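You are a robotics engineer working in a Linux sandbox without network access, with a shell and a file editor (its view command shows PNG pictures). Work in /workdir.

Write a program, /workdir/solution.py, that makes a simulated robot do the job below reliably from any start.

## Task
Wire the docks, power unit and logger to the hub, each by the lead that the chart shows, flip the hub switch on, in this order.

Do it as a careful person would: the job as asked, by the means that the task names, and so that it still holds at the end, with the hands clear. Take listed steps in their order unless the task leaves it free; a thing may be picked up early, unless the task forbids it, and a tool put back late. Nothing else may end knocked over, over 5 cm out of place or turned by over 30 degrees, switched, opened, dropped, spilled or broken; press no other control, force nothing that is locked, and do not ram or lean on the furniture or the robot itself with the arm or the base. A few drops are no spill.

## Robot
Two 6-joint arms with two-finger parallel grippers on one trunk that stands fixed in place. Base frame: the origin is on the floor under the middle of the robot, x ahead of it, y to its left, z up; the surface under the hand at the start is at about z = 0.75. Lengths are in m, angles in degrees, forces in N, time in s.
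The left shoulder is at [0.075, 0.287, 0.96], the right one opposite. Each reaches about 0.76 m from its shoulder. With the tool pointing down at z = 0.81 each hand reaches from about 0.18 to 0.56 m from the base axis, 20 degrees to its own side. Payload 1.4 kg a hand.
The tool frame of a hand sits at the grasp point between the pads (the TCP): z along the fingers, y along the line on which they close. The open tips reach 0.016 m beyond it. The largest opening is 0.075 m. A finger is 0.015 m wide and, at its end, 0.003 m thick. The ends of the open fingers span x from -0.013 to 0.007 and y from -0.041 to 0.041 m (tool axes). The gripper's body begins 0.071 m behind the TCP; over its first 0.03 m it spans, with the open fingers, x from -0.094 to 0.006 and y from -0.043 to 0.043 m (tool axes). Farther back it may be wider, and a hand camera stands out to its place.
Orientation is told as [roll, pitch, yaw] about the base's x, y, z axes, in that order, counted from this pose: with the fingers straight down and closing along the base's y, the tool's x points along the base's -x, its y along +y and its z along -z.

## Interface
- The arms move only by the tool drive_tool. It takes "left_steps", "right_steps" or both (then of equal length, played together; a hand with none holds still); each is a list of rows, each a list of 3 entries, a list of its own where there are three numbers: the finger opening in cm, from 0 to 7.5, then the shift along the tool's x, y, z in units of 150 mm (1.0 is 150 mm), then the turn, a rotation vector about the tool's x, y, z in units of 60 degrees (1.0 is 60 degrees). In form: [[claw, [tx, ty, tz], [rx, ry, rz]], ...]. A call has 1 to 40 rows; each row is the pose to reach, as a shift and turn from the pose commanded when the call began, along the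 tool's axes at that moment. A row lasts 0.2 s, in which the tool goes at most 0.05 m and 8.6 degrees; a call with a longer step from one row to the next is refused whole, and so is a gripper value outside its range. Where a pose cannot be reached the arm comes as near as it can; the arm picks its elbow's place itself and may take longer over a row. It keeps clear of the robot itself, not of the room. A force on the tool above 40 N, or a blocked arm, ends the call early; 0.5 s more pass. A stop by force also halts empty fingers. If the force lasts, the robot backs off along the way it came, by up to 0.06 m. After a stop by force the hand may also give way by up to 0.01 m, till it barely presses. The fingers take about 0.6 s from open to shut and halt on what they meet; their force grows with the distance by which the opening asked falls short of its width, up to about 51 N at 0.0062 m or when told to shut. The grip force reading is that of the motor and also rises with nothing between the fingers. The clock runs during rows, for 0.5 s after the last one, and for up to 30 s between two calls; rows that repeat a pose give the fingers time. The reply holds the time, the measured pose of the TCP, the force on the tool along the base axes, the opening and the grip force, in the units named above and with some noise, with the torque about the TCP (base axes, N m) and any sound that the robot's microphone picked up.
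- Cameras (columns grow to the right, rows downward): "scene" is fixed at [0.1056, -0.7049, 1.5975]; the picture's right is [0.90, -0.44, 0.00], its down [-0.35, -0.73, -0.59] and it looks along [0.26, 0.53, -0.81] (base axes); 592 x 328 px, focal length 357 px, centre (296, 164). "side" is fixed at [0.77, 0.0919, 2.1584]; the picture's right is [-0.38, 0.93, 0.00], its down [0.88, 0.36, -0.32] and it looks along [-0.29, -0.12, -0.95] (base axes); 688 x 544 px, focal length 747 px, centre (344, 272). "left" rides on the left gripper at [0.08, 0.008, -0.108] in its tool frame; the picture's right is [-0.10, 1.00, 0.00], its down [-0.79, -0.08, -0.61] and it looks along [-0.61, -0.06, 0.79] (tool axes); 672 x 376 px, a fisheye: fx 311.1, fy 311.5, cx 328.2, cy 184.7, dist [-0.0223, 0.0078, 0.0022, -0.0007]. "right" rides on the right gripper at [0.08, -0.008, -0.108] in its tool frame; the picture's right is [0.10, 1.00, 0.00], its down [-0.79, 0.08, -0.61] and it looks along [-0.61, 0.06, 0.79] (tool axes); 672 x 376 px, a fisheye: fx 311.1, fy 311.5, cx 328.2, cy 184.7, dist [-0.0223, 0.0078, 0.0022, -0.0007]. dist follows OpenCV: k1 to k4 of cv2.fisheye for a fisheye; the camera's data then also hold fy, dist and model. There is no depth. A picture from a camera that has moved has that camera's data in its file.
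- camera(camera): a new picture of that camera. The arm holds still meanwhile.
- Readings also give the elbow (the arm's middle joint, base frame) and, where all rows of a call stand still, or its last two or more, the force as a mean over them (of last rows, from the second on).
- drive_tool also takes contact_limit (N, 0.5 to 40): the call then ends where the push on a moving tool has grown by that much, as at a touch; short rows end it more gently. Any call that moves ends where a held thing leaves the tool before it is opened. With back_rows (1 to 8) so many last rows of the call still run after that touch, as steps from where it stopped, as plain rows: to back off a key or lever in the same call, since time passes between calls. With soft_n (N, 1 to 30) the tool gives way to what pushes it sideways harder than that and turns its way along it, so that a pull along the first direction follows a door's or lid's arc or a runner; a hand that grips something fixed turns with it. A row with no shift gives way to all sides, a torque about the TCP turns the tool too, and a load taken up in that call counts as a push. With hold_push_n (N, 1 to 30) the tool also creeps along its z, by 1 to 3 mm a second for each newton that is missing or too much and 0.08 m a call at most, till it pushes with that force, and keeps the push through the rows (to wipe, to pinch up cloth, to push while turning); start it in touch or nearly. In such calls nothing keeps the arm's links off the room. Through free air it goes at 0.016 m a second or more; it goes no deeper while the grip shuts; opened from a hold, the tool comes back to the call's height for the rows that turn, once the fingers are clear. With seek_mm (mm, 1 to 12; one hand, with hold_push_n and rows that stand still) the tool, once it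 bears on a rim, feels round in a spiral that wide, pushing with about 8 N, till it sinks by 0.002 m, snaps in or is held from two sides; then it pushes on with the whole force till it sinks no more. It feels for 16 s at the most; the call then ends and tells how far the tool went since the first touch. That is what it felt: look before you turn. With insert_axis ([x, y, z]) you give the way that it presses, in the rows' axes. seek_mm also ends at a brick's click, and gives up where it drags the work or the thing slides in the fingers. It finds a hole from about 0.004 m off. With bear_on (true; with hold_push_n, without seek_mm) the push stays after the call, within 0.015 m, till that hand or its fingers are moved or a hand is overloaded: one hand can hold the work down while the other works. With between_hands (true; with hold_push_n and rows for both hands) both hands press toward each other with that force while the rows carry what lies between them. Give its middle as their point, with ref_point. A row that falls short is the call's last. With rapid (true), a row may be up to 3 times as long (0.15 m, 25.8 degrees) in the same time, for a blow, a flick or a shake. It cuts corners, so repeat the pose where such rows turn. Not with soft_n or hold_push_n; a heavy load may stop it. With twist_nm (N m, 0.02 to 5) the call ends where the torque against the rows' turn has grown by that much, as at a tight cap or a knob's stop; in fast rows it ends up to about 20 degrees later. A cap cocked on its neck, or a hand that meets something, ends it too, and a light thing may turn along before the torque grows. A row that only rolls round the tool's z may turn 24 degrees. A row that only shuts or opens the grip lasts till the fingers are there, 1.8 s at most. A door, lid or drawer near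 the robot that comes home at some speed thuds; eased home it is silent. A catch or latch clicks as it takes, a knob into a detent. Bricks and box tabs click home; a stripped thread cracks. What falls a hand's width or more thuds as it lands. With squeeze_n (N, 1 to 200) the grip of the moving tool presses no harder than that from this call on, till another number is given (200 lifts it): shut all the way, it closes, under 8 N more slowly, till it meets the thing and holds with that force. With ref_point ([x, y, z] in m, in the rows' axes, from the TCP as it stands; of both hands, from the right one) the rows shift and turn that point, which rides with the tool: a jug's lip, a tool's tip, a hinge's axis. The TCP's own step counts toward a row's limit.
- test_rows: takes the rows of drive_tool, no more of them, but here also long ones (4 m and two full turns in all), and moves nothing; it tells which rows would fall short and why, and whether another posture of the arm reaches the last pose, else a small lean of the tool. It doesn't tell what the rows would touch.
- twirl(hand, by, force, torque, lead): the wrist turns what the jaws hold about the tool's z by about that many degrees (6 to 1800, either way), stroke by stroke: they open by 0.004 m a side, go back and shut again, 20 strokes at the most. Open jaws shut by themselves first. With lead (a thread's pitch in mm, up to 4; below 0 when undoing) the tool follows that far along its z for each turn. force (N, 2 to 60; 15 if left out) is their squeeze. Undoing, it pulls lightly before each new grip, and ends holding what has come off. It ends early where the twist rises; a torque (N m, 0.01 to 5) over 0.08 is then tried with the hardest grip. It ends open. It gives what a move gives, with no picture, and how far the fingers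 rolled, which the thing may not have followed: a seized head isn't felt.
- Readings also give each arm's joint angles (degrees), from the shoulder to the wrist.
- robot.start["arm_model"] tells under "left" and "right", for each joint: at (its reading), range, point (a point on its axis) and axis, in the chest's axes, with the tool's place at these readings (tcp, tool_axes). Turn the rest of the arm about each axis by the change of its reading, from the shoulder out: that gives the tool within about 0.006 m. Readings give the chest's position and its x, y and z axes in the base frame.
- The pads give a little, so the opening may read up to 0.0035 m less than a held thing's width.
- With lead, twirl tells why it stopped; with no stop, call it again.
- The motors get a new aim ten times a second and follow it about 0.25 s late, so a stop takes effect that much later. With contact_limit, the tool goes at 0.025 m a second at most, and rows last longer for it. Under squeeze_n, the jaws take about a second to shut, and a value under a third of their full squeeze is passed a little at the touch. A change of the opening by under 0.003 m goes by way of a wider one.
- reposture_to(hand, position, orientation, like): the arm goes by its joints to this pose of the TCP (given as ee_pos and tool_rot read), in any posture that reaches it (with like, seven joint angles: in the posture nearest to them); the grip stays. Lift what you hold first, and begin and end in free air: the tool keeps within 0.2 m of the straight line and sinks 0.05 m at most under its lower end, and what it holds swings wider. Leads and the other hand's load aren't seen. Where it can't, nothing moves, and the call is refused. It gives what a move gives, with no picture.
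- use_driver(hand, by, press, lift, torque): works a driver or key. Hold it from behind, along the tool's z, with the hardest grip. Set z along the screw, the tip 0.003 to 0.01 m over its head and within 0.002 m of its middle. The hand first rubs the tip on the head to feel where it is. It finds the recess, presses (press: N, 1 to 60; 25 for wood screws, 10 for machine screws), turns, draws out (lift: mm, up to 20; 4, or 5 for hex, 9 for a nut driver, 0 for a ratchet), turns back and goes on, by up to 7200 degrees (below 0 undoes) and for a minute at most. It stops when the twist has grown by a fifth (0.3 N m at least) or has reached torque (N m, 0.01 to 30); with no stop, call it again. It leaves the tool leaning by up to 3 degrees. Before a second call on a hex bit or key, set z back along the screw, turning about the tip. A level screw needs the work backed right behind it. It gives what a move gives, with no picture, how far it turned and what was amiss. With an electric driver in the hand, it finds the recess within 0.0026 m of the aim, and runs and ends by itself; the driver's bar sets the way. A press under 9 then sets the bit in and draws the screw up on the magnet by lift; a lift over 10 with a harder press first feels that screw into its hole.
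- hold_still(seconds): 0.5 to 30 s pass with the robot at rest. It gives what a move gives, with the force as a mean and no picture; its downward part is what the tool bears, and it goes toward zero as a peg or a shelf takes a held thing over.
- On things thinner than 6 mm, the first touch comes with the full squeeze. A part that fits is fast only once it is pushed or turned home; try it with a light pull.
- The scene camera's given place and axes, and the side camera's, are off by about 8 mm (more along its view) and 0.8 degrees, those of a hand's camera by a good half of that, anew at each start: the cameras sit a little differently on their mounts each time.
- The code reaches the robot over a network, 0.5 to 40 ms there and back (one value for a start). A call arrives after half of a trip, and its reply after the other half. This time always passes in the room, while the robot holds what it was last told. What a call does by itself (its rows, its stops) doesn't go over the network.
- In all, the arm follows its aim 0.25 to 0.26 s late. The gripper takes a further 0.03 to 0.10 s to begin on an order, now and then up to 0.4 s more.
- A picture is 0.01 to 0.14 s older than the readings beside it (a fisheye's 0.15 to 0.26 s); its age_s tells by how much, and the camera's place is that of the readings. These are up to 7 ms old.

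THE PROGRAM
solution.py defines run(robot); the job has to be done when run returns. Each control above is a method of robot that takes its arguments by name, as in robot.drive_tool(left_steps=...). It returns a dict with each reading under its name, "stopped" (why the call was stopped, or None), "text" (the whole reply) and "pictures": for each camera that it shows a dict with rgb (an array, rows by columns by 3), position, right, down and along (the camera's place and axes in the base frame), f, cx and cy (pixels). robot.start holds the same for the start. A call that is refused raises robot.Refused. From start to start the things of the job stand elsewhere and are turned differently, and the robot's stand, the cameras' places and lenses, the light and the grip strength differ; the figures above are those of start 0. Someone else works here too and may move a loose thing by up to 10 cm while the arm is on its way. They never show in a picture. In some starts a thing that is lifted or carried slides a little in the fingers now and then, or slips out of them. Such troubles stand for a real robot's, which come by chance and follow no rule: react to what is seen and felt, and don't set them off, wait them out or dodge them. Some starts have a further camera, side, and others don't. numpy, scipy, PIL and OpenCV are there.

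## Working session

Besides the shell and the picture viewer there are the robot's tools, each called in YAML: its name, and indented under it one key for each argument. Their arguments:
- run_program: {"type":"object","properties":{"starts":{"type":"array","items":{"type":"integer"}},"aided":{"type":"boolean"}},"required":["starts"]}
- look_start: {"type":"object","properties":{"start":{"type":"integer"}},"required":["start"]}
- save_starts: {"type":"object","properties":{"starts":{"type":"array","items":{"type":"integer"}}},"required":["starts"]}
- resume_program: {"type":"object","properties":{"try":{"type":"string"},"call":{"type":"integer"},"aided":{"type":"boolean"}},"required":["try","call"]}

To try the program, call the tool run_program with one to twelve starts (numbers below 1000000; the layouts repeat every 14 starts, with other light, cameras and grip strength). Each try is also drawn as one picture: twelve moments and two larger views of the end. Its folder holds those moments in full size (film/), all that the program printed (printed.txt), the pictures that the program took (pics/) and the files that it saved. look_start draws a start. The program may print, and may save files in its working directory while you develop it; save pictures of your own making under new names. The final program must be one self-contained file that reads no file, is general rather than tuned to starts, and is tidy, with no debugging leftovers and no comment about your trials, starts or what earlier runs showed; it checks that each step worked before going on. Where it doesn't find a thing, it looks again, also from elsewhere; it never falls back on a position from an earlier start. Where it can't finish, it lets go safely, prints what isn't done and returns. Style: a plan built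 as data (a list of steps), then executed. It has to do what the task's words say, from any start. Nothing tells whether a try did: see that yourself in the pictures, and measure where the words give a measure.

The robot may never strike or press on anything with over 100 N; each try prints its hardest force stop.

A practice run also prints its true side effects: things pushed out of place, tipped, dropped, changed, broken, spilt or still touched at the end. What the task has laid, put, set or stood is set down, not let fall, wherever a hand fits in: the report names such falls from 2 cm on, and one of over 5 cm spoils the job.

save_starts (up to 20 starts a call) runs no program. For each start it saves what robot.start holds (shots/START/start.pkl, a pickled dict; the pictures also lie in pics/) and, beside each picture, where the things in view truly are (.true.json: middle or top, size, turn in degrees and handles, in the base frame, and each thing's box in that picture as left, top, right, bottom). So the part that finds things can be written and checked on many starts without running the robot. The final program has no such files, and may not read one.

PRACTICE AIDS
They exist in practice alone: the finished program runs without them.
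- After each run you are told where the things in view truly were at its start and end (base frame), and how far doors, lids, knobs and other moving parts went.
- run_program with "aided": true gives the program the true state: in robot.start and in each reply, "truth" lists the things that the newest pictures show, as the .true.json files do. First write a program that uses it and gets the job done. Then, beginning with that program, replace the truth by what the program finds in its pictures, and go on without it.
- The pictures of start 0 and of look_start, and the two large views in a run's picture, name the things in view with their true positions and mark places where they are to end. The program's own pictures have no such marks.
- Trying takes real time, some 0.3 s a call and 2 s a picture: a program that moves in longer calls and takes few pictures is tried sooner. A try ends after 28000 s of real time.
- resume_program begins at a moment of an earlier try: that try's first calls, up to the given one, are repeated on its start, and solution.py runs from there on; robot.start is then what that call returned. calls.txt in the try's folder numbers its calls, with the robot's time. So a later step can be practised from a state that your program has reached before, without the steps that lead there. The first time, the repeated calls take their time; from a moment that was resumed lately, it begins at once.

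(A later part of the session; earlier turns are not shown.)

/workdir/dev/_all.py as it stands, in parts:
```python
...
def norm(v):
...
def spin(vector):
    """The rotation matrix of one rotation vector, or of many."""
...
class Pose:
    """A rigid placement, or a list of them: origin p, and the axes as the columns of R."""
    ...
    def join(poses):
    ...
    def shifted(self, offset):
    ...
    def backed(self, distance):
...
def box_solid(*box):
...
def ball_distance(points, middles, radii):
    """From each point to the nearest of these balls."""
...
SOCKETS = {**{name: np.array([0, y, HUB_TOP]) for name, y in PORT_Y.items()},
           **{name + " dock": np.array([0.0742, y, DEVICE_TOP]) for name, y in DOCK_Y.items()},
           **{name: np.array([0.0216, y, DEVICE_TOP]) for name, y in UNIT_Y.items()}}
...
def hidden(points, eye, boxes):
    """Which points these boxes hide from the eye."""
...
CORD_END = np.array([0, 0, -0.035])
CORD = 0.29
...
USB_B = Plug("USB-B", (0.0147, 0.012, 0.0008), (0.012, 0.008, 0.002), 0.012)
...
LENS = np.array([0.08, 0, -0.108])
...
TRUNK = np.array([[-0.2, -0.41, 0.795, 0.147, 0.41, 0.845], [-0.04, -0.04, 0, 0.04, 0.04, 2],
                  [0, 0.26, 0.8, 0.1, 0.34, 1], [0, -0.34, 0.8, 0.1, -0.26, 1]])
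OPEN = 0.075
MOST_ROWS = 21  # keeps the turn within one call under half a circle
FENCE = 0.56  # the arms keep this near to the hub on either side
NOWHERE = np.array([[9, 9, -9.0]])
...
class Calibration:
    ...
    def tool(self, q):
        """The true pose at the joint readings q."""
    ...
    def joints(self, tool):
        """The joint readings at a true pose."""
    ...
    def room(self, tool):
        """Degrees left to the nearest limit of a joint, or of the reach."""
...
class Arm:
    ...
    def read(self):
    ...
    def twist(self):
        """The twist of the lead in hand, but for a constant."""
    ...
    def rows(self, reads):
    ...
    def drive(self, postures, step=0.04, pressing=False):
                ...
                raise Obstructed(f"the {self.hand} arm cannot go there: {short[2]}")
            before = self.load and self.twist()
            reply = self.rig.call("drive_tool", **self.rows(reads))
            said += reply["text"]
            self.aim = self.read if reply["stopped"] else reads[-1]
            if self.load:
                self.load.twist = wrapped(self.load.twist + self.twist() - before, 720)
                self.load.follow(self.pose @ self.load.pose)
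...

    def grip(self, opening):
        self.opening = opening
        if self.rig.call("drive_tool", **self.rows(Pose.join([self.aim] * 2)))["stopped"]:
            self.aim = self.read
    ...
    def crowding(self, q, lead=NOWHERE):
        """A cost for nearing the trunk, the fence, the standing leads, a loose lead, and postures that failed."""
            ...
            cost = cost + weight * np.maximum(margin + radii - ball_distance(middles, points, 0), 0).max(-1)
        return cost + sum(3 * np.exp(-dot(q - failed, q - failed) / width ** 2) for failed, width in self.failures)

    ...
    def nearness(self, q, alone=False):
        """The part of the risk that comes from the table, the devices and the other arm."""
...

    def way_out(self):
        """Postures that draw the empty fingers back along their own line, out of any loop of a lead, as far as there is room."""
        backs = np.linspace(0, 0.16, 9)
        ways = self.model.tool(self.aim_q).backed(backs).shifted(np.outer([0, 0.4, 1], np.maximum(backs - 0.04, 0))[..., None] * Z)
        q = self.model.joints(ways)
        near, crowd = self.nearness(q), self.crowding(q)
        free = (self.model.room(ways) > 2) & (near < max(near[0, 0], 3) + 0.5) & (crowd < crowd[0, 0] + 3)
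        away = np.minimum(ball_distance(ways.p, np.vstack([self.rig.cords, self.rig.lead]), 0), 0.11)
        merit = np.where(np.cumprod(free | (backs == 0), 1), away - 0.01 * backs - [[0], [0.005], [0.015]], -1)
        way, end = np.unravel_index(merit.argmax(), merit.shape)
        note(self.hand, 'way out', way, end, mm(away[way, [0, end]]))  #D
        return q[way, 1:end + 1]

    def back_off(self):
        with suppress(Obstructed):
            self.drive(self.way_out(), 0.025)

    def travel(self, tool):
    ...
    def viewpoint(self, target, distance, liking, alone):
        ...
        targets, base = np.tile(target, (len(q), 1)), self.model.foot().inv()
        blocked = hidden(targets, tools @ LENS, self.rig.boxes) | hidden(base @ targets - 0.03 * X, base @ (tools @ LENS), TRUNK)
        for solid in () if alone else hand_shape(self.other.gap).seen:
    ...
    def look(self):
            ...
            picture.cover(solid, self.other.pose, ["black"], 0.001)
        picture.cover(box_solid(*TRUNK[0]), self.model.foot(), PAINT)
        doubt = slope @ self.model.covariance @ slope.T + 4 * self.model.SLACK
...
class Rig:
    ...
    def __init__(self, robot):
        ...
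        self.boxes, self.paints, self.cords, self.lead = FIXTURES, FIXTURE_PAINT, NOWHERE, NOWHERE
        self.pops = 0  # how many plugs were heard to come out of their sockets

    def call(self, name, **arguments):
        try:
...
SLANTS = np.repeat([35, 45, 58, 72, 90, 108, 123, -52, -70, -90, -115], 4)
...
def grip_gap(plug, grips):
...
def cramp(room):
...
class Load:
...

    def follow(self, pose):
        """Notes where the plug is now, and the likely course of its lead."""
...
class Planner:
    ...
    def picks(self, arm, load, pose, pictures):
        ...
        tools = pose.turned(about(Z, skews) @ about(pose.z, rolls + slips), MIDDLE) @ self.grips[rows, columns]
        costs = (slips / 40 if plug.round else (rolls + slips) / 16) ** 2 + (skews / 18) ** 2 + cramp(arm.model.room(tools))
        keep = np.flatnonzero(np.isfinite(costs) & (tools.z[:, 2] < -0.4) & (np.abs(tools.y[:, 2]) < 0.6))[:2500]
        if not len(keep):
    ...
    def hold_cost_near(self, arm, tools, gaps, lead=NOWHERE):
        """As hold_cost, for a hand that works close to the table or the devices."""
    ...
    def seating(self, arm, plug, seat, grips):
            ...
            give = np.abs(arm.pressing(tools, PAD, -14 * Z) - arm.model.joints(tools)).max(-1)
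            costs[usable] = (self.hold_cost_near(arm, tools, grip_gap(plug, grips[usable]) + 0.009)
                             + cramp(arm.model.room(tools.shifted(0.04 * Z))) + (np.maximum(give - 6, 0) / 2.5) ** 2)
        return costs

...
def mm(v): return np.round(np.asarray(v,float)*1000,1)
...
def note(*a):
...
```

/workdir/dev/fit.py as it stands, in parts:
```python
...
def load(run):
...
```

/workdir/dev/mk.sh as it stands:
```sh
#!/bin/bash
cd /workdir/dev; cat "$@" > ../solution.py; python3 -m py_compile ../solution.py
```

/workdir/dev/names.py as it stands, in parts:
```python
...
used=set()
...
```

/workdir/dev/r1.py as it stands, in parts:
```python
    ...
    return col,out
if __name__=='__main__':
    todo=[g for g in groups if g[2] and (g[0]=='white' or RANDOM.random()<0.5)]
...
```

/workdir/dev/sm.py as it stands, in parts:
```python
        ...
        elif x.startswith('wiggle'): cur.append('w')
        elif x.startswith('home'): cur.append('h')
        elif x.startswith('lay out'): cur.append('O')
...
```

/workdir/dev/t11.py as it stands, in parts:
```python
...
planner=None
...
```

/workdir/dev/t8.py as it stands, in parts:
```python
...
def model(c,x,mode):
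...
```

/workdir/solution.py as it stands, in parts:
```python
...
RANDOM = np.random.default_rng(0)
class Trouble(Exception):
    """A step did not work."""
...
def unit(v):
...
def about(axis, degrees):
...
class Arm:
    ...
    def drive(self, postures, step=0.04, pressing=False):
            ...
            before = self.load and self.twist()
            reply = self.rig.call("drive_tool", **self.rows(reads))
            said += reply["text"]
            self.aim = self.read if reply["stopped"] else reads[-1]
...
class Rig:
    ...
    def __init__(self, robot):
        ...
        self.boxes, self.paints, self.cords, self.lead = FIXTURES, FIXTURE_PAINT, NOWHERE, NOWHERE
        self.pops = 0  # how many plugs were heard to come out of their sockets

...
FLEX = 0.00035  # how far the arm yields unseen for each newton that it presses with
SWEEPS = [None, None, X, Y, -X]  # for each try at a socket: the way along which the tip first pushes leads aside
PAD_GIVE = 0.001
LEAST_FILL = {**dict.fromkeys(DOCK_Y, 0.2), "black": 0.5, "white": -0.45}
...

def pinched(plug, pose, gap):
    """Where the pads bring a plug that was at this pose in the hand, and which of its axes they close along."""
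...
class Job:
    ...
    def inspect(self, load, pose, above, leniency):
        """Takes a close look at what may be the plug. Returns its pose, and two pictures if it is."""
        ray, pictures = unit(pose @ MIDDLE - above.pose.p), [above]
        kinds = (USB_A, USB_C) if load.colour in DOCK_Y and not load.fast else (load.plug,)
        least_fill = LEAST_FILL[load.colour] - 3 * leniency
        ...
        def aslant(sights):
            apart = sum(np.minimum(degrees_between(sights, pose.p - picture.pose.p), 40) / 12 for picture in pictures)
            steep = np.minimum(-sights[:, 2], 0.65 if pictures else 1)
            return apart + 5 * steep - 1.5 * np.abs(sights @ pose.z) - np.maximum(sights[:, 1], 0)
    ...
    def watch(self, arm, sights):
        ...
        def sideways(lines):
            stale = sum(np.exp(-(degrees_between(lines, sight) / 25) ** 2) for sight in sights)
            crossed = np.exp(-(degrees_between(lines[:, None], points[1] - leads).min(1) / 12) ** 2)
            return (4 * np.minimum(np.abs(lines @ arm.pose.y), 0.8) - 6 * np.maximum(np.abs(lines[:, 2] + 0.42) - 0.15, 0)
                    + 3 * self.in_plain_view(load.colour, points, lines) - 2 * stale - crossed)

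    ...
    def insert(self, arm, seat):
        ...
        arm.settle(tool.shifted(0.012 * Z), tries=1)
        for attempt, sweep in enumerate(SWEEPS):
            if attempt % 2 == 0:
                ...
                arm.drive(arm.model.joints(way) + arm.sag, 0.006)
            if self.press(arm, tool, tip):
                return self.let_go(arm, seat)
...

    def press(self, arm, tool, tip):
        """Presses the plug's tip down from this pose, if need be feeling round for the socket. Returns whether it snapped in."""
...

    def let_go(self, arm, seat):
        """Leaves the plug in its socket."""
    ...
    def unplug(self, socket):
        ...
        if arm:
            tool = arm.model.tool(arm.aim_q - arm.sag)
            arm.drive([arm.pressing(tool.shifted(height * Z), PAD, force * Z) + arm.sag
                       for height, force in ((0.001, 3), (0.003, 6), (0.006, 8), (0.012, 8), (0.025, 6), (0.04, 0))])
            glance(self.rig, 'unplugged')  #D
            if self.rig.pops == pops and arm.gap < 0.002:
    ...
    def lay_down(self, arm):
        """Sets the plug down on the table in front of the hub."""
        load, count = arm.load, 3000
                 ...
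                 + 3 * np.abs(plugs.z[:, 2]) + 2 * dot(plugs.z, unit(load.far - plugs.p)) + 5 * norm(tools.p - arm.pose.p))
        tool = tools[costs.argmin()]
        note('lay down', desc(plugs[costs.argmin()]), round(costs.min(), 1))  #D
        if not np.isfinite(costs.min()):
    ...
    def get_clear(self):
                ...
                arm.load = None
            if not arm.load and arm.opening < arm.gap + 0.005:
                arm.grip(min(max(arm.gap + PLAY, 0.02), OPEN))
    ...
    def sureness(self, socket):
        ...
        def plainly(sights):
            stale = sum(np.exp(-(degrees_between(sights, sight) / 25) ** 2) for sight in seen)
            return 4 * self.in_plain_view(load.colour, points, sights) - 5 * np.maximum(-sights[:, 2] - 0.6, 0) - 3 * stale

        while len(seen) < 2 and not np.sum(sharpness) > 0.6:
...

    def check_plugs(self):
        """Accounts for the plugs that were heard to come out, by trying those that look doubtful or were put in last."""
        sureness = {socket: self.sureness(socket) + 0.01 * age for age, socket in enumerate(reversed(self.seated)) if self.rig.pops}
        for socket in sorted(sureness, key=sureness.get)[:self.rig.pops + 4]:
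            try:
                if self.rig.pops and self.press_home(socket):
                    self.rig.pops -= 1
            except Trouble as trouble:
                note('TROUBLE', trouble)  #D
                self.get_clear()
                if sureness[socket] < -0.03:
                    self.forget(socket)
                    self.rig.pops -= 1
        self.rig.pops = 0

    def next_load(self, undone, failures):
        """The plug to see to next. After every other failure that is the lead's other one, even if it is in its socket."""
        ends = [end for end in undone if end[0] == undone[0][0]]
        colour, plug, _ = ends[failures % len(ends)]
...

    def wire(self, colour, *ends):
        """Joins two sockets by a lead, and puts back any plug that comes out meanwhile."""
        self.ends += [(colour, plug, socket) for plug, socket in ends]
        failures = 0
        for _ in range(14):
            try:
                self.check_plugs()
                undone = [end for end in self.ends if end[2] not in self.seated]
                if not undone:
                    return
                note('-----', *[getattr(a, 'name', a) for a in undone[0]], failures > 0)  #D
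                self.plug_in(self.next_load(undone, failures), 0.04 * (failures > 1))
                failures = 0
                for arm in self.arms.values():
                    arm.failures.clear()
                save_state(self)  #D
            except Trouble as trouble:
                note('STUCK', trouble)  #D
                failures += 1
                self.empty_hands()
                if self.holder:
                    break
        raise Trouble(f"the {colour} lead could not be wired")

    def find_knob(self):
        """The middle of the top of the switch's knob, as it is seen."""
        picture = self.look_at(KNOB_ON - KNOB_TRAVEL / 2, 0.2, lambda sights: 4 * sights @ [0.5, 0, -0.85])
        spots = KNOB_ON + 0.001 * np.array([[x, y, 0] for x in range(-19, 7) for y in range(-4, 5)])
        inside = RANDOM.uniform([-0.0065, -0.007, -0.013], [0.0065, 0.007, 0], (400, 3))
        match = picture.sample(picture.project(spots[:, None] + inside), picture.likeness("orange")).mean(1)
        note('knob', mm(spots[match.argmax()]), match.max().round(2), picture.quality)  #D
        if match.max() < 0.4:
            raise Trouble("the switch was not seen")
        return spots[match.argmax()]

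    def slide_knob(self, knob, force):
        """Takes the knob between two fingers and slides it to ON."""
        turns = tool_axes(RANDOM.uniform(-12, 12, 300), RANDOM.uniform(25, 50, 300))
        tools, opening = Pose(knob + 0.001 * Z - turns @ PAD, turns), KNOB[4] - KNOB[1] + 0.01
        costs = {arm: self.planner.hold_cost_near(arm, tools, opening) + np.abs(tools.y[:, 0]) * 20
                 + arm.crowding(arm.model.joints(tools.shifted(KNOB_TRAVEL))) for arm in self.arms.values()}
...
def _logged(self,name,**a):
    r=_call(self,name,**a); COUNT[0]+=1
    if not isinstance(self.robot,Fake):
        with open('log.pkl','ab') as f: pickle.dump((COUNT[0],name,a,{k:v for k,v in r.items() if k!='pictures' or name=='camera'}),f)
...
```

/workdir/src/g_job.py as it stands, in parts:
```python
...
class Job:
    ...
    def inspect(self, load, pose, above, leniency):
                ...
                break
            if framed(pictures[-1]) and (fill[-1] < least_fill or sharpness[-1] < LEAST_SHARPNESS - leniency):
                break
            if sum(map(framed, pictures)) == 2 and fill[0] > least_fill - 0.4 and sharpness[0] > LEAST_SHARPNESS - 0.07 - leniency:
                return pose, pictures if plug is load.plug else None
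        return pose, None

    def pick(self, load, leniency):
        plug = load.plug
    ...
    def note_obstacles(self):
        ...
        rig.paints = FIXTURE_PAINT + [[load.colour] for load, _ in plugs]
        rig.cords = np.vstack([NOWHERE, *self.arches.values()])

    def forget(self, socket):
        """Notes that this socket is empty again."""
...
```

View /workdir/view/a.png

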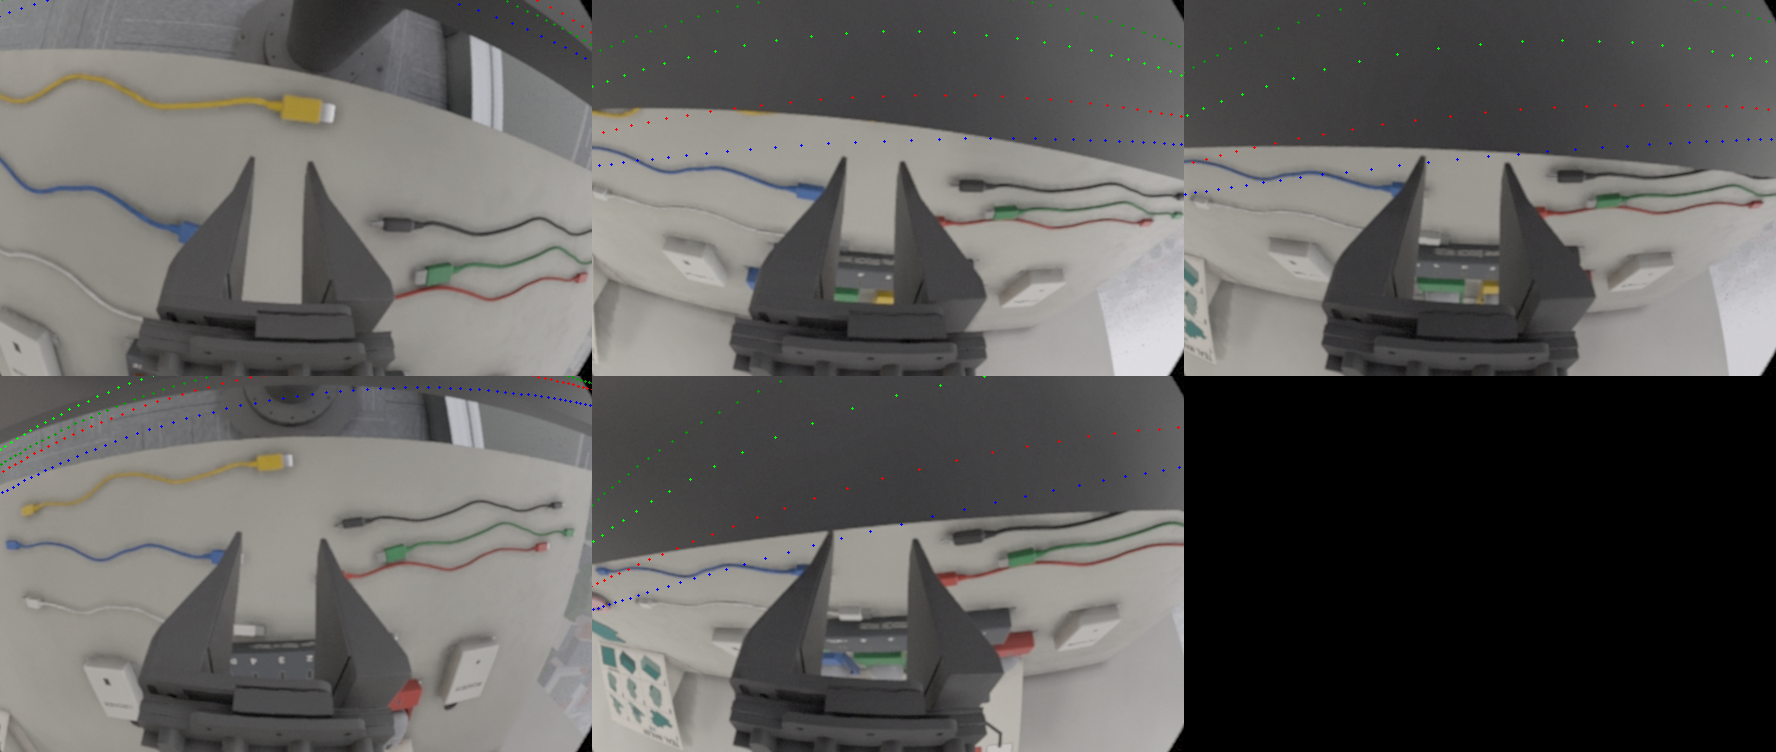

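```bash
cd /workdir/dev; cat ed.py; cat > c1.py <<'E'
from ed import *
A,F,G='e_arm','f_plan','g_job'
def rep(f,a,b):
    p=f'/workdir/src/{f}.py'; s=open(p).read(); assert s.count(a)==1,(f,s.count(a),a); open(p,'w').write(s.replace(a,b))
def span(f,a,b,new):
    p=f'/workdir/src/{f}.py'; s=open(p).read(); assert s.count(a)==1,(f,a); i=s.index(a); j=s.index(b,i) if b else len(s); open(p,'w').write(s[:i]+new+s[j:])
if __name__=='__main__':
    rep(A,'OPEN = 0.075\n','LEDGE = TRUNK[:1] + [0, 0, 0, 0.04, 0, 0.025]  # what the trunk may hide from a camera\nOPEN = 0.075\n')
    rep(A,'hidden(base @ targets - 0.03 * X, base @ (tools @ LENS), TRUNK)','hidden(base @ targets, base @ (tools @ LENS), LEDGE)')
    rep(A,'box_solid(*TRUNK[0])','box_solid(*LEDGE[0])')
    # the thicket
    rep(A,'''        return cost + sum(3 * np.exp''','''        cost = cost + 6 * self.rig.thicket(middles[..., self.HOOKS, :]).max(-1)
        return cost + sum(3 * np.exp''')
    rep(A,'''    BULKY =''','''    HOOKS = [0, 5, 13]  # the balls of the fingertips and the camera
    BULKY =''')
    span(A,'    def way_out(self):','    def back_off(self):','''    def way_out(self):
        """Postures that draw the empty fingers back along their own line, out of any loop of a lead, as far as there is room."""
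        backs = np.linspace(0, 0.16, 9)
        lifts = np.repeat([0, 0.4, 1], 5)[:, None]
        leans = np.tile([0 * X, X, -X, Y, -Y], (3, 1))[:, None]
        ways = self.model.tool(self.aim_q).backed(backs).shifted((lifts * np.maximum(backs - 0.04, 0))[..., None] * Z)
        ways = ways @ Pose(R=spin(3.5 * backs[:, None] * leans))
        q = self.model.joints(ways)
        near, crowd = self.nearness(q), self.crowding(q)
        free = (self.model.room(ways) > 1) & (near < max(near[0, 0], 3) + 0.5) & (crowd < crowd[0, 0] + 3)
        caught = 0.6 * self.rig.thicket(ways.p) + np.maximum(0.11 - ball_distance(ways.p, self.rig.lead, 0), 0)
        costs = np.where(np.cumprod(free | (backs == 0), 1), caught + 0.01 * backs + 0.015 * (lifts + norm(leans)), np.inf)
        way, end = np.unravel_index(costs.argmin(), costs.shape)
        note(self.hand, 'way out', way, end, mm(caught[way, [0, end]]))  #D
        return q[way, 1:end + 1]

''')
    rep(A,'''        self.pops = 0  # how many''','''        self.spans = NOWHERE[None, [0, 0]] * [[1], [-1]]  # both ends of each standing lead
        self.pops = 0  # how many''')
    rep(A,'''    def call(self, name, **arguments):''','''    def thicket(self, points):
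        """How deep these points are in the space that the standing leads could reach."""
        return np.maximum(CORD + 0.01 - norm(points[..., None, None, :] - self.spans).sum(-1).min(-1), 0)

    def call(self, name, **arguments):''')
    rep(A,'''            before = self.load and self.twist()
''','''            before, pops = self.load and self.twist(), self.rig.pops
            sunk = self.load and self.load.sunk(self.pose @ self.load.pose)
''')
    rep(A,'''            if self.load:
                self.load.twist =''','''            if sunk:
                self.rig.pops = max(self.rig.pops - 1, pops)  # one pop is that of the plug in hand
            if self.load:
                self.load.twist =''')
    rep(A,'''    def grip(self, opening):
        self.opening = opening
        if self.rig.call("drive_tool", **self.rows(Pose.join([self.aim] * 2)))["stopped"]:''','''    def grip(self, opening, rows=2, **squeeze):
        self.opening = opening
        if self.rig.call("drive_tool", **self.rows(Pose.join([self.aim] * rows)), **squeeze)["stopped"]:''')
    rep(F,'''    def follow(self, pose):''','''    def sunk(self, pose):
        """Whether the plug's tip is down in the socket at this pose."""
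        return norm(pose @ self.plug.tip - SOCKETS[self.socket] + 0.012 * Z) < 0.011

    def follow(self, pose):''')
    rep(F,'''        costs = (slips / 40 if plug.round else (rolls + slips) / 16) ** 2 + (skews / 18) ** 2 + cramp(arm.model.room(tools))
''','''        slants = np.degrees(np.arctan2(tools.x @ pose.z, tools.z @ pose.z))
        costs = ((slips / 40 if plug.round else (rolls + slips) / 16) ** 2 + (skews / 18) ** 2
                 + ((slants - SLANTS[rows]) / 5) ** 2 + cramp(arm.model.room(tools)))
''')
    rep(F,'''            costs[usable] = (self.hold_cost_near(arm, tools, grip_gap(plug, grips[usable]) + 0.009)
                             + cramp(arm.model.room(tools.shifted(0.04 * Z))) + (np.maximum(give - 6, 0) / 2.5) ** 2)''',
'''            costs[usable] = (self.hold_cost_near(arm, tools, grip_gap(plug, grips[usable]) + 0.009)
                             + cramp(arm.model.room(tools.shifted(0.04 * Z)))
                             + (np.maximum(give - 6, 0) / (1.8 if plug is USB_B else 2.5)) ** 2)''')
    rep(G,'''        rig.cords = np.vstack([NOWHERE, *self.arches.values()])
''','''        rig.cords = np.vstack([NOWHERE, *self.arches.values()])
        rig.spans = np.array([rig.spans[0]] + [[seat @ CORD_END for load, seat in plugs if load.colour == colour] for colour in self.arches])
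''')
    # inspection
    rep(G,'''            if framed(pictures[-1]) and (fill[-1] < least_fill or sharpness[-1] < LEAST_SHARPNESS - leniency):
                break
''','''            if framed(pictures[-1]) and (fill[-1] < least_fill or sharpness[-1] < LEAST_SHARPNESS - leniency):
                if convincing is None:
                    break
                pose, pictures, convincing = convincing, pictures[::-1], None
            elif framed(pictures[-1]) and sharpness[-1] > 0.57:
                convincing = pose
''')
E
sed -n '/def inspect/,/return pose, None/p' ../src/g_job.py | tail -22
```

```text
def sub(f,a,b):
    f='/workdir/src/'+f; s=open(f).read(); assert s.count(a)==1,(f,a,s.count(a)); open(f,'w').write(s.replace(a,b))
def between(f,a,b,new):
    f='/workdir/src/'+f; s=open(f).read(); assert s.count(a)==1,(f,a,s.count(a)); i=s.index(a); j=s.index(b,i+1) if b else len(s); open(f,'w').write(s[:i]+new+s[j:])
            return apart + 5 * steep - 1.5 * np.abs(sights @ pose.z) - np.maximum(sights[:, 1], 0)

        def along_ray(spots):
            return load.may_lie_at(spots) & (norm(np.cross(spots - above.pose.p, ray)) < 0.025)

        for _ in range(3):
            pictures = [picture for picture in pictures if framed(picture)][-1:]
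            pictures.append(self.look_at(pose @ MIDDLE, 0.2, aslant))
            starts = [pose] + [pose for _, pose in search_plugs(load.plug, load.colour, pictures, along_ray, 1)]
            views = [View(picture, load.colour, starts[-1] @ MIDDLE) for picture in pictures]
            fits = [(*fit_resting(plug, views, starts), plug) for plug in kinds]
            pose, _, plug = max(fits, key=lambda fit: fit[1])
            fill, sharpness = np.transpose([view.agreement(plug, pose) for view in views])
            note('inspect', plug.name, desc(pose), [round(f[1]) for f in fits], np.round([fill, sharpness], 2).T.tolist(), pictures[-1].quality)  #D
            show('inspect', views, plug, pose, starts[-1])  #D
            if not load.may_lie_at(pose @ MIDDLE):
                break
            if framed(pictures[-1]) and (fill[-1] < least_fill or sharpness[-1] < LEAST_SHARPNESS - leniency):
                break
            if sum(map(framed, pictures)) == 2 and fill[0] > least_fill - 0.4 and sharpness[0] > LEAST_SHARPNESS - 0.07 - leniency:
                return pose, pictures if plug is load.plug else None
        return pose, None
```

```bash
cd /workdir/dev; python3 c1.py && cat > c2.py <<'E'
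from c1 import *
rep(G,'''                pose, pictures, convincing = convincing, pictures[::-1], None
''','''                pose, convincing, spurned = convincing, None, [pictures.pop()]
''')
rep(G,'''/ 12 for picture in pictures)
''','''/ 12 for picture in pictures + spurned)
''')
rep(G,'''        ray, pictures = unit(pose @ MIDDLE - above.pose.p), [above]
''','''        ray, pictures, convincing, spurned = unit(pose @ MIDDLE - above.pose.p), [above], None, []
''')
rep(G,'''SWEEPS = [None, None, X, Y, -X]  # for each try at a socket: the way along which the tip first pushes leads aside
''','''# For each try at a socket: the way along which the tip first pushes leads aside, how wide it feels round, the hardest press.
TRIES = [(None, 0.004, 14), (None, 0.006, 14), (X, 0.005, 18), (Y, 0.007, 22), (-X, 0.006, 22)]
''')
rep(G,'for attempt, sweep in enumerate(SWEEPS):','for attempt, (sweep, width, hardest) in enumerate(TRIES):')
rep(G,'if self.press(arm, tool, tip):','if self.press(arm, tool, tip, width, hardest):')
span(G,'    def press(self, arm, tool, tip):','    def let_go(','''    def press(self, arm, tool, tip, width, hardest):
        """Presses the plug's tip down from this pose. Returns whether it snapped in.

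        If need be the tip feels round for the socket. A plug that jams on its way in is let align itself
        in a light grip, and is then rocked.
        """
        load, length = arm.load, arm.load.plug.tip[2]

        def pushing(depth, force, aside=0 * X, tilt=0 * X):
            pose = tool.turned(spin(tilt), tip).shifted(width * aside - depth * Z)
            return arm.pressing(pose, tip, 1.5 * aside - force * Z) + arm.sag

        def sunk(force):
            way = tool @ tip - arm.pose @ tip
            return way[2] - FLEX * force if norm(way[:2]) < 0.0035 + width else -1

        def home(way):
            said = arm.drive(way + [pushing(0.005, 4), pushing(0.006, 6)], pressing=True)
            note(name, mm(arm.pose @ tip - tool @ tip), 'snap' in said, arm.reading('force'))  #D
            for force in range(10, hardest + 1, 4):
                if "snap" in said or "blocked" in said or sunk(force - 4) < (-0.0005 if force == 10 else 0.0005):
                    break
                said = arm.drive([pushing(length, force)] * 2, pressing=True)
                note('home', force, mm(arm.pose @ tip - tool @ tip), 'snap' in said, arm.reading('force'))  #D
            return "snap" in said

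        radii = np.concatenate([np.linspace(0.3, 1.1, round(4200 * width)), [0.6, 0.3]])
        spiral = about(Z, RANDOM.uniform(0, 360) + 51.0 * np.arange(len(radii))) @ X * radii[:, None]
        straight = [pushing(depth, force) for depth, force in ((0, 0), (0.002, 0), (0.003, 1), (0.004, 2))]
        arm.settle(tool.shifted(0.003 * Z), 0.0007, point=tip)
        name = 'press'  #D
        if home(straight):
            return True
        name = 'wiggle'  #D
        if home([pushing(0.004, 2, aside) for aside in spiral]):
            return True
        arm.drive([pushing(0.005, 2)] * 2, pressing=True)
        note('relaxed', mm(sunk(2)))  #D
        if sunk(2) > 0.002:
            arm.drive([arm.q + arm.sag] * 2)
            arm.grip(0, rows=5, squeeze_n=3)
            arm.grip(0, rows=5, squeeze_n=200)
            tilts = 0.07 * about(Z, 60.0 * np.arange(12)) @ X + 0.04 * np.cos(2.4 * np.arange(12))[:, None] * Z
            said = arm.drive([pushing(0.7 * length, 6)] + [pushing(length, 11, tilt=tilt) for tilt in tilts], pressing=True)
            note('rocked', mm(arm.pose @ tip - tool @ tip), 'snap' in said, mm(arm.gap))  #D
            name = 'again'  #D
            if "snap" in said or home([]):
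                return True
        show('missed', [View(a.look(), arm.load.colour, tool @ tip) for a in (arm, arm.other)], arm.load.plug, arm.pose @ arm.load.pose, tool)  #D
        load.doubt = 2
        arm.drive(straight[1::-1] + [pushing(-0.005, -2)])
        return False

''')
rep(G,'''            tool = arm.model.tool(arm.aim_q - arm.sag)
            arm.drive([arm.pressing(tool.shifted(height * Z), PAD, force * Z) + arm.sag
                       for height, force in ((0.001, 3), (0.003, 6), (0.006, 8), (0.012, 8), (0.025, 6), (0.04, 0))])
''','''            tool = arm.model.tool(arm.aim_q - arm.sag)
            arm.drive([arm.pressing(tool.shifted(height * Z), PAD, force * Z) + arm.sag
                       for height, force in ((0.001, 3), (0.003, 6), (0.006, 8), (0.012, 8), (0.025, 6), (0.04, 0))])
''')
rep(G,'''        """Sets the plug down on the table in front of the hub."""''','''        """Sets the plug down in front of the hub, so that a loose lead lies straight and well within the table's edge."""''')
rep(G,'''        tool = tools[costs.argmin()]
        note('lay down',''','''        if not load.fast:
            tails = plugs @ (-CORD * Z)
            costs += 5 * norm(tails - load.far) + 60 * norm(np.maximum(np.abs(tails[:, :2] + [0.12, 0]) - [0.04, 0.42], 0))
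        tool = tools[costs.argmin()]
        note('lay down',''')
rep(G,"if not arm.load and arm.opening < arm.gap + 0.005:","if not arm.load and arm.opening < 0.005:")
span(G,'    def check_plugs(self):','    def next_load(','''    def check_plugs(self):
        """Accounts for the plugs that were heard to come out, by trying the doubtful ones: ill seen, small, or near the noise."""
        sureness = {socket: self.sureness(socket) - 0.1 * (load.plug is USB_C) + 0.8 * min(norm(seat.p - self.rig.popped_at), 0.25)
                    for socket, (load, seat) in self.seated.items() if self.rig.pops}
        note('sureness', {s: round(v, 2) for s, v in sureness.items()}) if sureness else 0  #D
        for socket in sorted(sureness, key=sureness.get)[:self.rig.pops + 5]:
            try:
                if self.rig.pops and self.press_home(socket):
                    self.rig.pops -= 1
            except Trouble as trouble:
                note('TROUBLE', trouble)  #D
                self.get_clear()
                if self.sureness(socket) < -0.03:
                    self.forget(socket)
                    self.rig.pops -= 1
        self.rig.pops = 0

''')
rep(A,'''            reply = self.rig.call("drive_tool", **self.rows(reads))
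''','''            start, reply = self.pose.p, self.rig.call("drive_tool", **self.rows(reads))
''')
rep(A,'''            if self.load:
                self.load.twist =''','''            if self.rig.pops > pops:
                self.rig.popped_at = min(start, self.pose.p, key=lambda point: -self.rig.thicket(point)) * [1, 1, 0.3]
            if self.load:
                self.load.twist =''')
rep(A,'''        self.pops = 0  # how many plugs were heard to come out of their sockets''','''        self.pops, self.popped_at = 0, np.zeros(3)  # how many plugs were heard to come out, and where the hand was then''')
span(G,'    def wire(self, colour, *ends):',None,'''    def wire(self, colour, *ends):
        """Joins two sockets by a lead."""
        self.ends += [(colour, plug, socket) for plug, socket in ends]
        self.mend()

    def mend(self):
        """Puts in every plug that is due and is not in its socket, including those that come out meanwhile."""
        failures = 0
        for _ in range(16):
            try:
                self.check_plugs()
                undone = [end for end in self.ends if end[2] not in self.seated]
                if not undone:
                    return
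                note('-----', *[getattr(a, 'name', a) for a in undone[0]], failures > 0)  #D
                self.plug_in(self.next_load(undone, failures), 0.04 * (failures > 1))
                failures = 0
                for arm in self.arms.values():
                    arm.failures.clear()
                save_state(self)  #D
            except Trouble as trouble:
                note('STUCK', trouble)  #D
                failures += 1
                self.empty_hands()
                if self.holder or failures > 5:
                    raise
        raise Trouble("plugs keep coming out")

    def find_knob(self, seen):
        """The middle of the top of the switch's knob. seen lists the lines of sight along which it was hidden."""
        target = KNOB_ON - KNOB_TRAVEL / 2
        picture = self.look_at(target, 0.2, lambda sights: 4 * sights @ [0.5, 0, -0.85] - 3 * staleness(sights, seen))
        spots = KNOB_ON + 0.001 * np.array([[x, y, 0] for x in range(-19, 7) for y in range(-4, 5)])
        inside = RANDOM.uniform([-0.0065, -0.007, -0.013], [0.0065, 0.007, 0], (400, 3))
        match = picture.sample(picture.project(spots[:, None] + inside), picture.likeness("orange")).mean(1)
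        note('knob', mm(spots[match.argmax()]), match.max().round(2), picture.quality)  #D
        if match.max() < 0.45 - 0.06 * len(seen):
            seen.append(target - picture.pose.p)
            raise Trouble("the switch was not seen")
        return spots[match.argmax()]

    def slide_knob(self, knob, way, force):
        """Takes the knob between two fingers and slides it this far along x."""
        turns = tool_axes(RANDOM.uniform(-12, 12, 300), RANDOM.uniform(25, 50, 300))
        tools, opening = Pose(knob + 0.001 * Z - turns @ PAD, turns), KNOB[4] - KNOB[1] + 0.01
        costs = {arm: self.planner.hold_cost_near(arm, tools, opening) + np.abs(tools.y[:, 0]) * 20
                 + arm.crowding(arm.model.joints(tools.shifted(way * X))) for arm in self.arms.values()}
        arm = min(costs, key=lambda arm: costs[arm].min())
        tool = tools[costs[arm].argmin()]
        note('slide', arm.hand, costs[arm].min().round(1), tool.z.round(2))  #D
        if not np.isfinite(costs[arm].min()):
            raise Trouble("no hand can get at the switch")
        arm.other.rest()
        arm.opening = opening
        arm.travel(tool.backed(STAND_OFF))
        arm.settle(tool.backed(0.02), 0.0015, tries=3)
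        arm.settle(tool, 0.0015, 0.5, tries=2)
        if arm.grip(0) < 0.008:
            raise Trouble("the fingers missed the switch")
        ahead = np.sign(way) * X
        arm.drive([arm.pressing(tool.shifted(share * (way * X + 0.002 * ahead)), PAD, share ** 0.5 * force * ahead) + arm.sag
                   for share in (0.1, 0.25, 0.4, 0.55, 0.7, 0.85, 1, 1)], pressing=True)
        note('slid', mm(arm.gap), tw(arm.pose.minus(tool)), arm.reading('force'))  #D
        glance(self.rig, 'switch')  #D
        self.release(arm)

    def set_switch(self, goal):
        """Slides the knob until it is seen at this end of its travel."""
        slides, seen = 0, []
        while slides < 5 and len(seen) < 5:
            try:
                knob = self.find_knob(seen)
                way = goal[0] - knob[0]
                if way * np.sign(goal[0] - KNOB_ON[0] + KNOB_TRAVEL[0] / 2) < (0.0018 if slides < 2 else 0.0035):
                    return
                slides += 1
                self.slide_knob(knob, way, 2 + 2 * slides)
            except Trouble as trouble:
                note('TROUBLE', trouble)  #D
                self.get_clear()
        raise Trouble("the switch could not be set")

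    def switch_on(self):
        """Ends with the switch on and the hands clear. If that pulls a plug out, it is put back with the switch off."""
        for _ in range(3):
            self.withdraw()
            self.mend()
            self.set_switch(KNOB_ON)
            self.withdraw()
            if not self.rig.pops:
                return
            self.set_switch(KNOB_ON - KNOB_TRAVEL)
        raise Trouble("plugs keep coming out")

    def withdraw(self):
        """Takes both hands, empty, out of the way."""
        self.empty_hands()
        for arm in [*self.arms.values()] * 3:
            with suppress(Trouble):
                arm.rest()

    def let_go_safely(self):
        """Ends a job that cannot be finished: sets down or lets go of what is held, and withdraws."""
        with suppress(Trouble):
            self.empty_hands()
            if self.holder:
                self.holder.grip(OPEN / 2)
                self.holder.load = None
            self.withdraw()


PLAN = [
    ("calibrate",),
    ("wire", "yellow", (USB_A, "2"), (USB_C, "yellow dock")),
    ("wire", "green", (USB_A, "3"), (USB_C, "green dock")),
    ("wire", "red", (USB_A, "1"), (USB_C, "red dock")),
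    ("wire", "blue", (USB_A, "4"), (USB_C, "blue dock")),
    ("wire", "black", (BARREL, "POWER"), (BARREL, "power unit")),
    ("wire", "white", (USB_B, "DATA"), (USB_B, "logger")),
    ("switch_on",),
]


def run(robot):
    job = Job(robot)
    for index, (step, *arguments) in enumerate(PLAN):
        try:
            getattr(job, step)(*arguments)
        except Trouble as trouble:
            job.let_go_safely()
            print(f"Stopped: {trouble}. Not done:", ", ".join(" ".join(left[:2]) for left in PLAN[index:]))
            print("Sockets still empty:", ", ".join(socket for socket in SOCKETS if socket not in job.seated) or "none")
            return
    print("All six leads snapped in at both ends, and the switch is on.")
''')
rep(G,'''def pinched(''','''def staleness(sights, used):
    """How much these lines of sight resemble those that were used."""
    return sum(np.exp(-(degrees_between(sights, sight) / 25) ** 2) for sight in used)


def pinched(''')
rep(G,'''            stale = sum(np.exp(-(degrees_between(lines, sight) / 25) ** 2) for sight in sights)
''','')
rep(G,'- 2 * stale - crossed','- 2 * staleness(lines, sights) - crossed')
rep(G,'''            stale = sum(np.exp(-(degrees_between(sights, sight) / 25) ** 2) for sight in seen)
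            return 4 * self.in_plain_view(load.colour, points, sights) - 5 * np.maximum(-sights[:, 2] - 0.6, 0) - 3 * stale
''','''            return (4 * self.in_plain_view(load.colour, points, sights) - 5 * np.maximum(-sights[:, 2] - 0.6, 0)
                    - 3 * staleness(sights, seen))
''')
rep('dbg','''    r=_call(self,name,**a); COUNT[0]+=1
''','''    if COUNT[0]>3300: raise SystemExit
    r=_call(self,name,**a); COUNT[0]+=1
''')
E
python3 c2.py; cd ..; src/mk.sh ''; python3 dev/names.py solution.py; sed -i "s/        elif x.startswith('home'): cur.append('h')/        elif x.startswith('home'): cur.append('h')\n        elif x.startswith('rocked'): cur.append('R')/" dev/sm.py; cat dev/t11.py; ls runs/031_start{16,20,21}/state*
```

```text
unused ['DEVICE_TOP', 'run']
unused methods ['calibrate', 'switch_on', 'wire']
unused attrs ['mouth']
unknown attrs []
exec(open('lib.py').read())
import time
# offline planner check on stored pregrasps
d=rundir(28,sys.argv[1]); OLD=[("yellow",USB_A,"2"),("yellow",USB_C,"yellow dock"),("green",USB_A,"3"),("green",USB_C,"green dock"),("red",USB_A,"1"),("red",USB_C,"red dock"),("blue",USB_A,"4"),("blue",USB_C,"blue dock"),("black",BARREL,"POWER"),("black",BARREL,"power unit"),("white",USB_B,"DATA"),("white",USB_B,"logger")]
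planner=None
for k in range(1,13):
    fs=glob.glob(d+f'/state_{k}_*'); 
    if not fs: continue
    n=int(fs[0].split('_')[-1][:-4]); job=Job(Fake(int(sys.argv[1]))); restore(job,fs[0],False)
    t=time.time()
    if planner is None: planner=Planner(job.rig); print('init',round(time.time()-t,1))
    planner.rig=job.rig
    f=[f for f in sorted(glob.glob(d+'/show/*pregrasp.pkl')) if int(f.split('/')[-1][:4])>n]
    if not f: continue
    views,plug,pose,_=load_show(f[0]); c,p,s=OLD[k-1]
    if plug is not p: continue
    load=Load(job.rig,c,p,[s])
    if k%2==0: load.far,load.fast=job.seated[OLD[k-2][2]][1]@CORD_END,True
    load.follow(pose); t=time.time(); print(k,c,p.name,desc(pose),end=' ')
    planner.plan(load,pose,pictures=[v.picture for v in views[:2]]); print('      ',round(time.time()-t,1),'s')
runs/031_start16/state_0_63.pkl
runs/031_start16/state_10_1287.pkl
runs/031_start16/state_11_1926.pkl
runs/031_start16/state_12_2035.pkl
runs/031_start16/state_1_146.pkl
runs/031_start16/state_2_234.pkl
runs/031_start16/state_3_290.pkl
runs/031_start16/state_4_393.pkl
runs/031_start16/state_5_478.pkl
runs/031_start16/state_6_600.pkl
runs/031_start16/state_7_701.pkl
runs/031_start16/state_8_829.pkl
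runs/031_start16/state_9_1117.pkl
runs/031_start16/state_9_925.pkl
runs/031_start20/state_0_63.pkl
runs/031_start20/state_10_970.pkl
runs/031_start20/state_11_1096.pkl
runs/031_start20/state_12_1901.pkl
runs/031_start20/state_1_144.pkl
runs/031_start20/state_2_266.pkl
runs/031_start20/state_3_379.pkl
runs/031_start20/state_4_500.pkl
runs/031_start20/state_5_579.pkl
runs/031_start20/state_6_669.pkl
runs/031_start20/state_7_727.pkl
runs/031_start20/state_8_835.pkl
runs/031_start20/state_9_906.pkl
runs/031_start21/state_0_63.pkl
runs/031_start21/state_10_6390.pkl
runs/031_start21/state_1_145.pkl
runs/031_start21/state_2_245.pkl
runs/031_start21/state_3_306.pkl
runs/031_start21/state_4_422.pkl
runs/031_start21/state_5_486.pkl
runs/031_start21/state_6_571.pkl
runs/031_start21/state_7_671.pkl
runs/031_start21/state_8_822.pkl
runs/031_start21/state_9_5990.pkl
```

```bash
cd /workdir; ls; ls bak; wc -l src/*.py; cat src/mk.sh; df -h . | tail -1; free -m
```

```text
__pycache__
bak
dev
old
pics
runs
shots
solution.py
src
start0
view
src_0
src_1
src_2
src_3
src_4
src_5
   208 src/a_geom.py
   118 src/b_picture.py
   153 src/c_bench.py
   210 src/d_plug.py
    99 src/dbg.py
   514 src/e_arm.py
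   331 src/f_plan.py
   748 src/g_job.py
  2381 total
#!/bin/bash
# mk.sh 'args of develop'
cd /workdir/src; (cat [a-z]_*.py dbg.py; echo "def run(robot):"; echo "    ${2:-pass}"; echo "    develop(robot,$1)") > ../solution.py; python3 -m py_compile ../solution.py
/dev/vda        252G   21G   62G  25% /
               total        used        free      shared  buff/cache   available
Mem:            3984         371        3573          13         299        3613
Swap:              0           0           0
```

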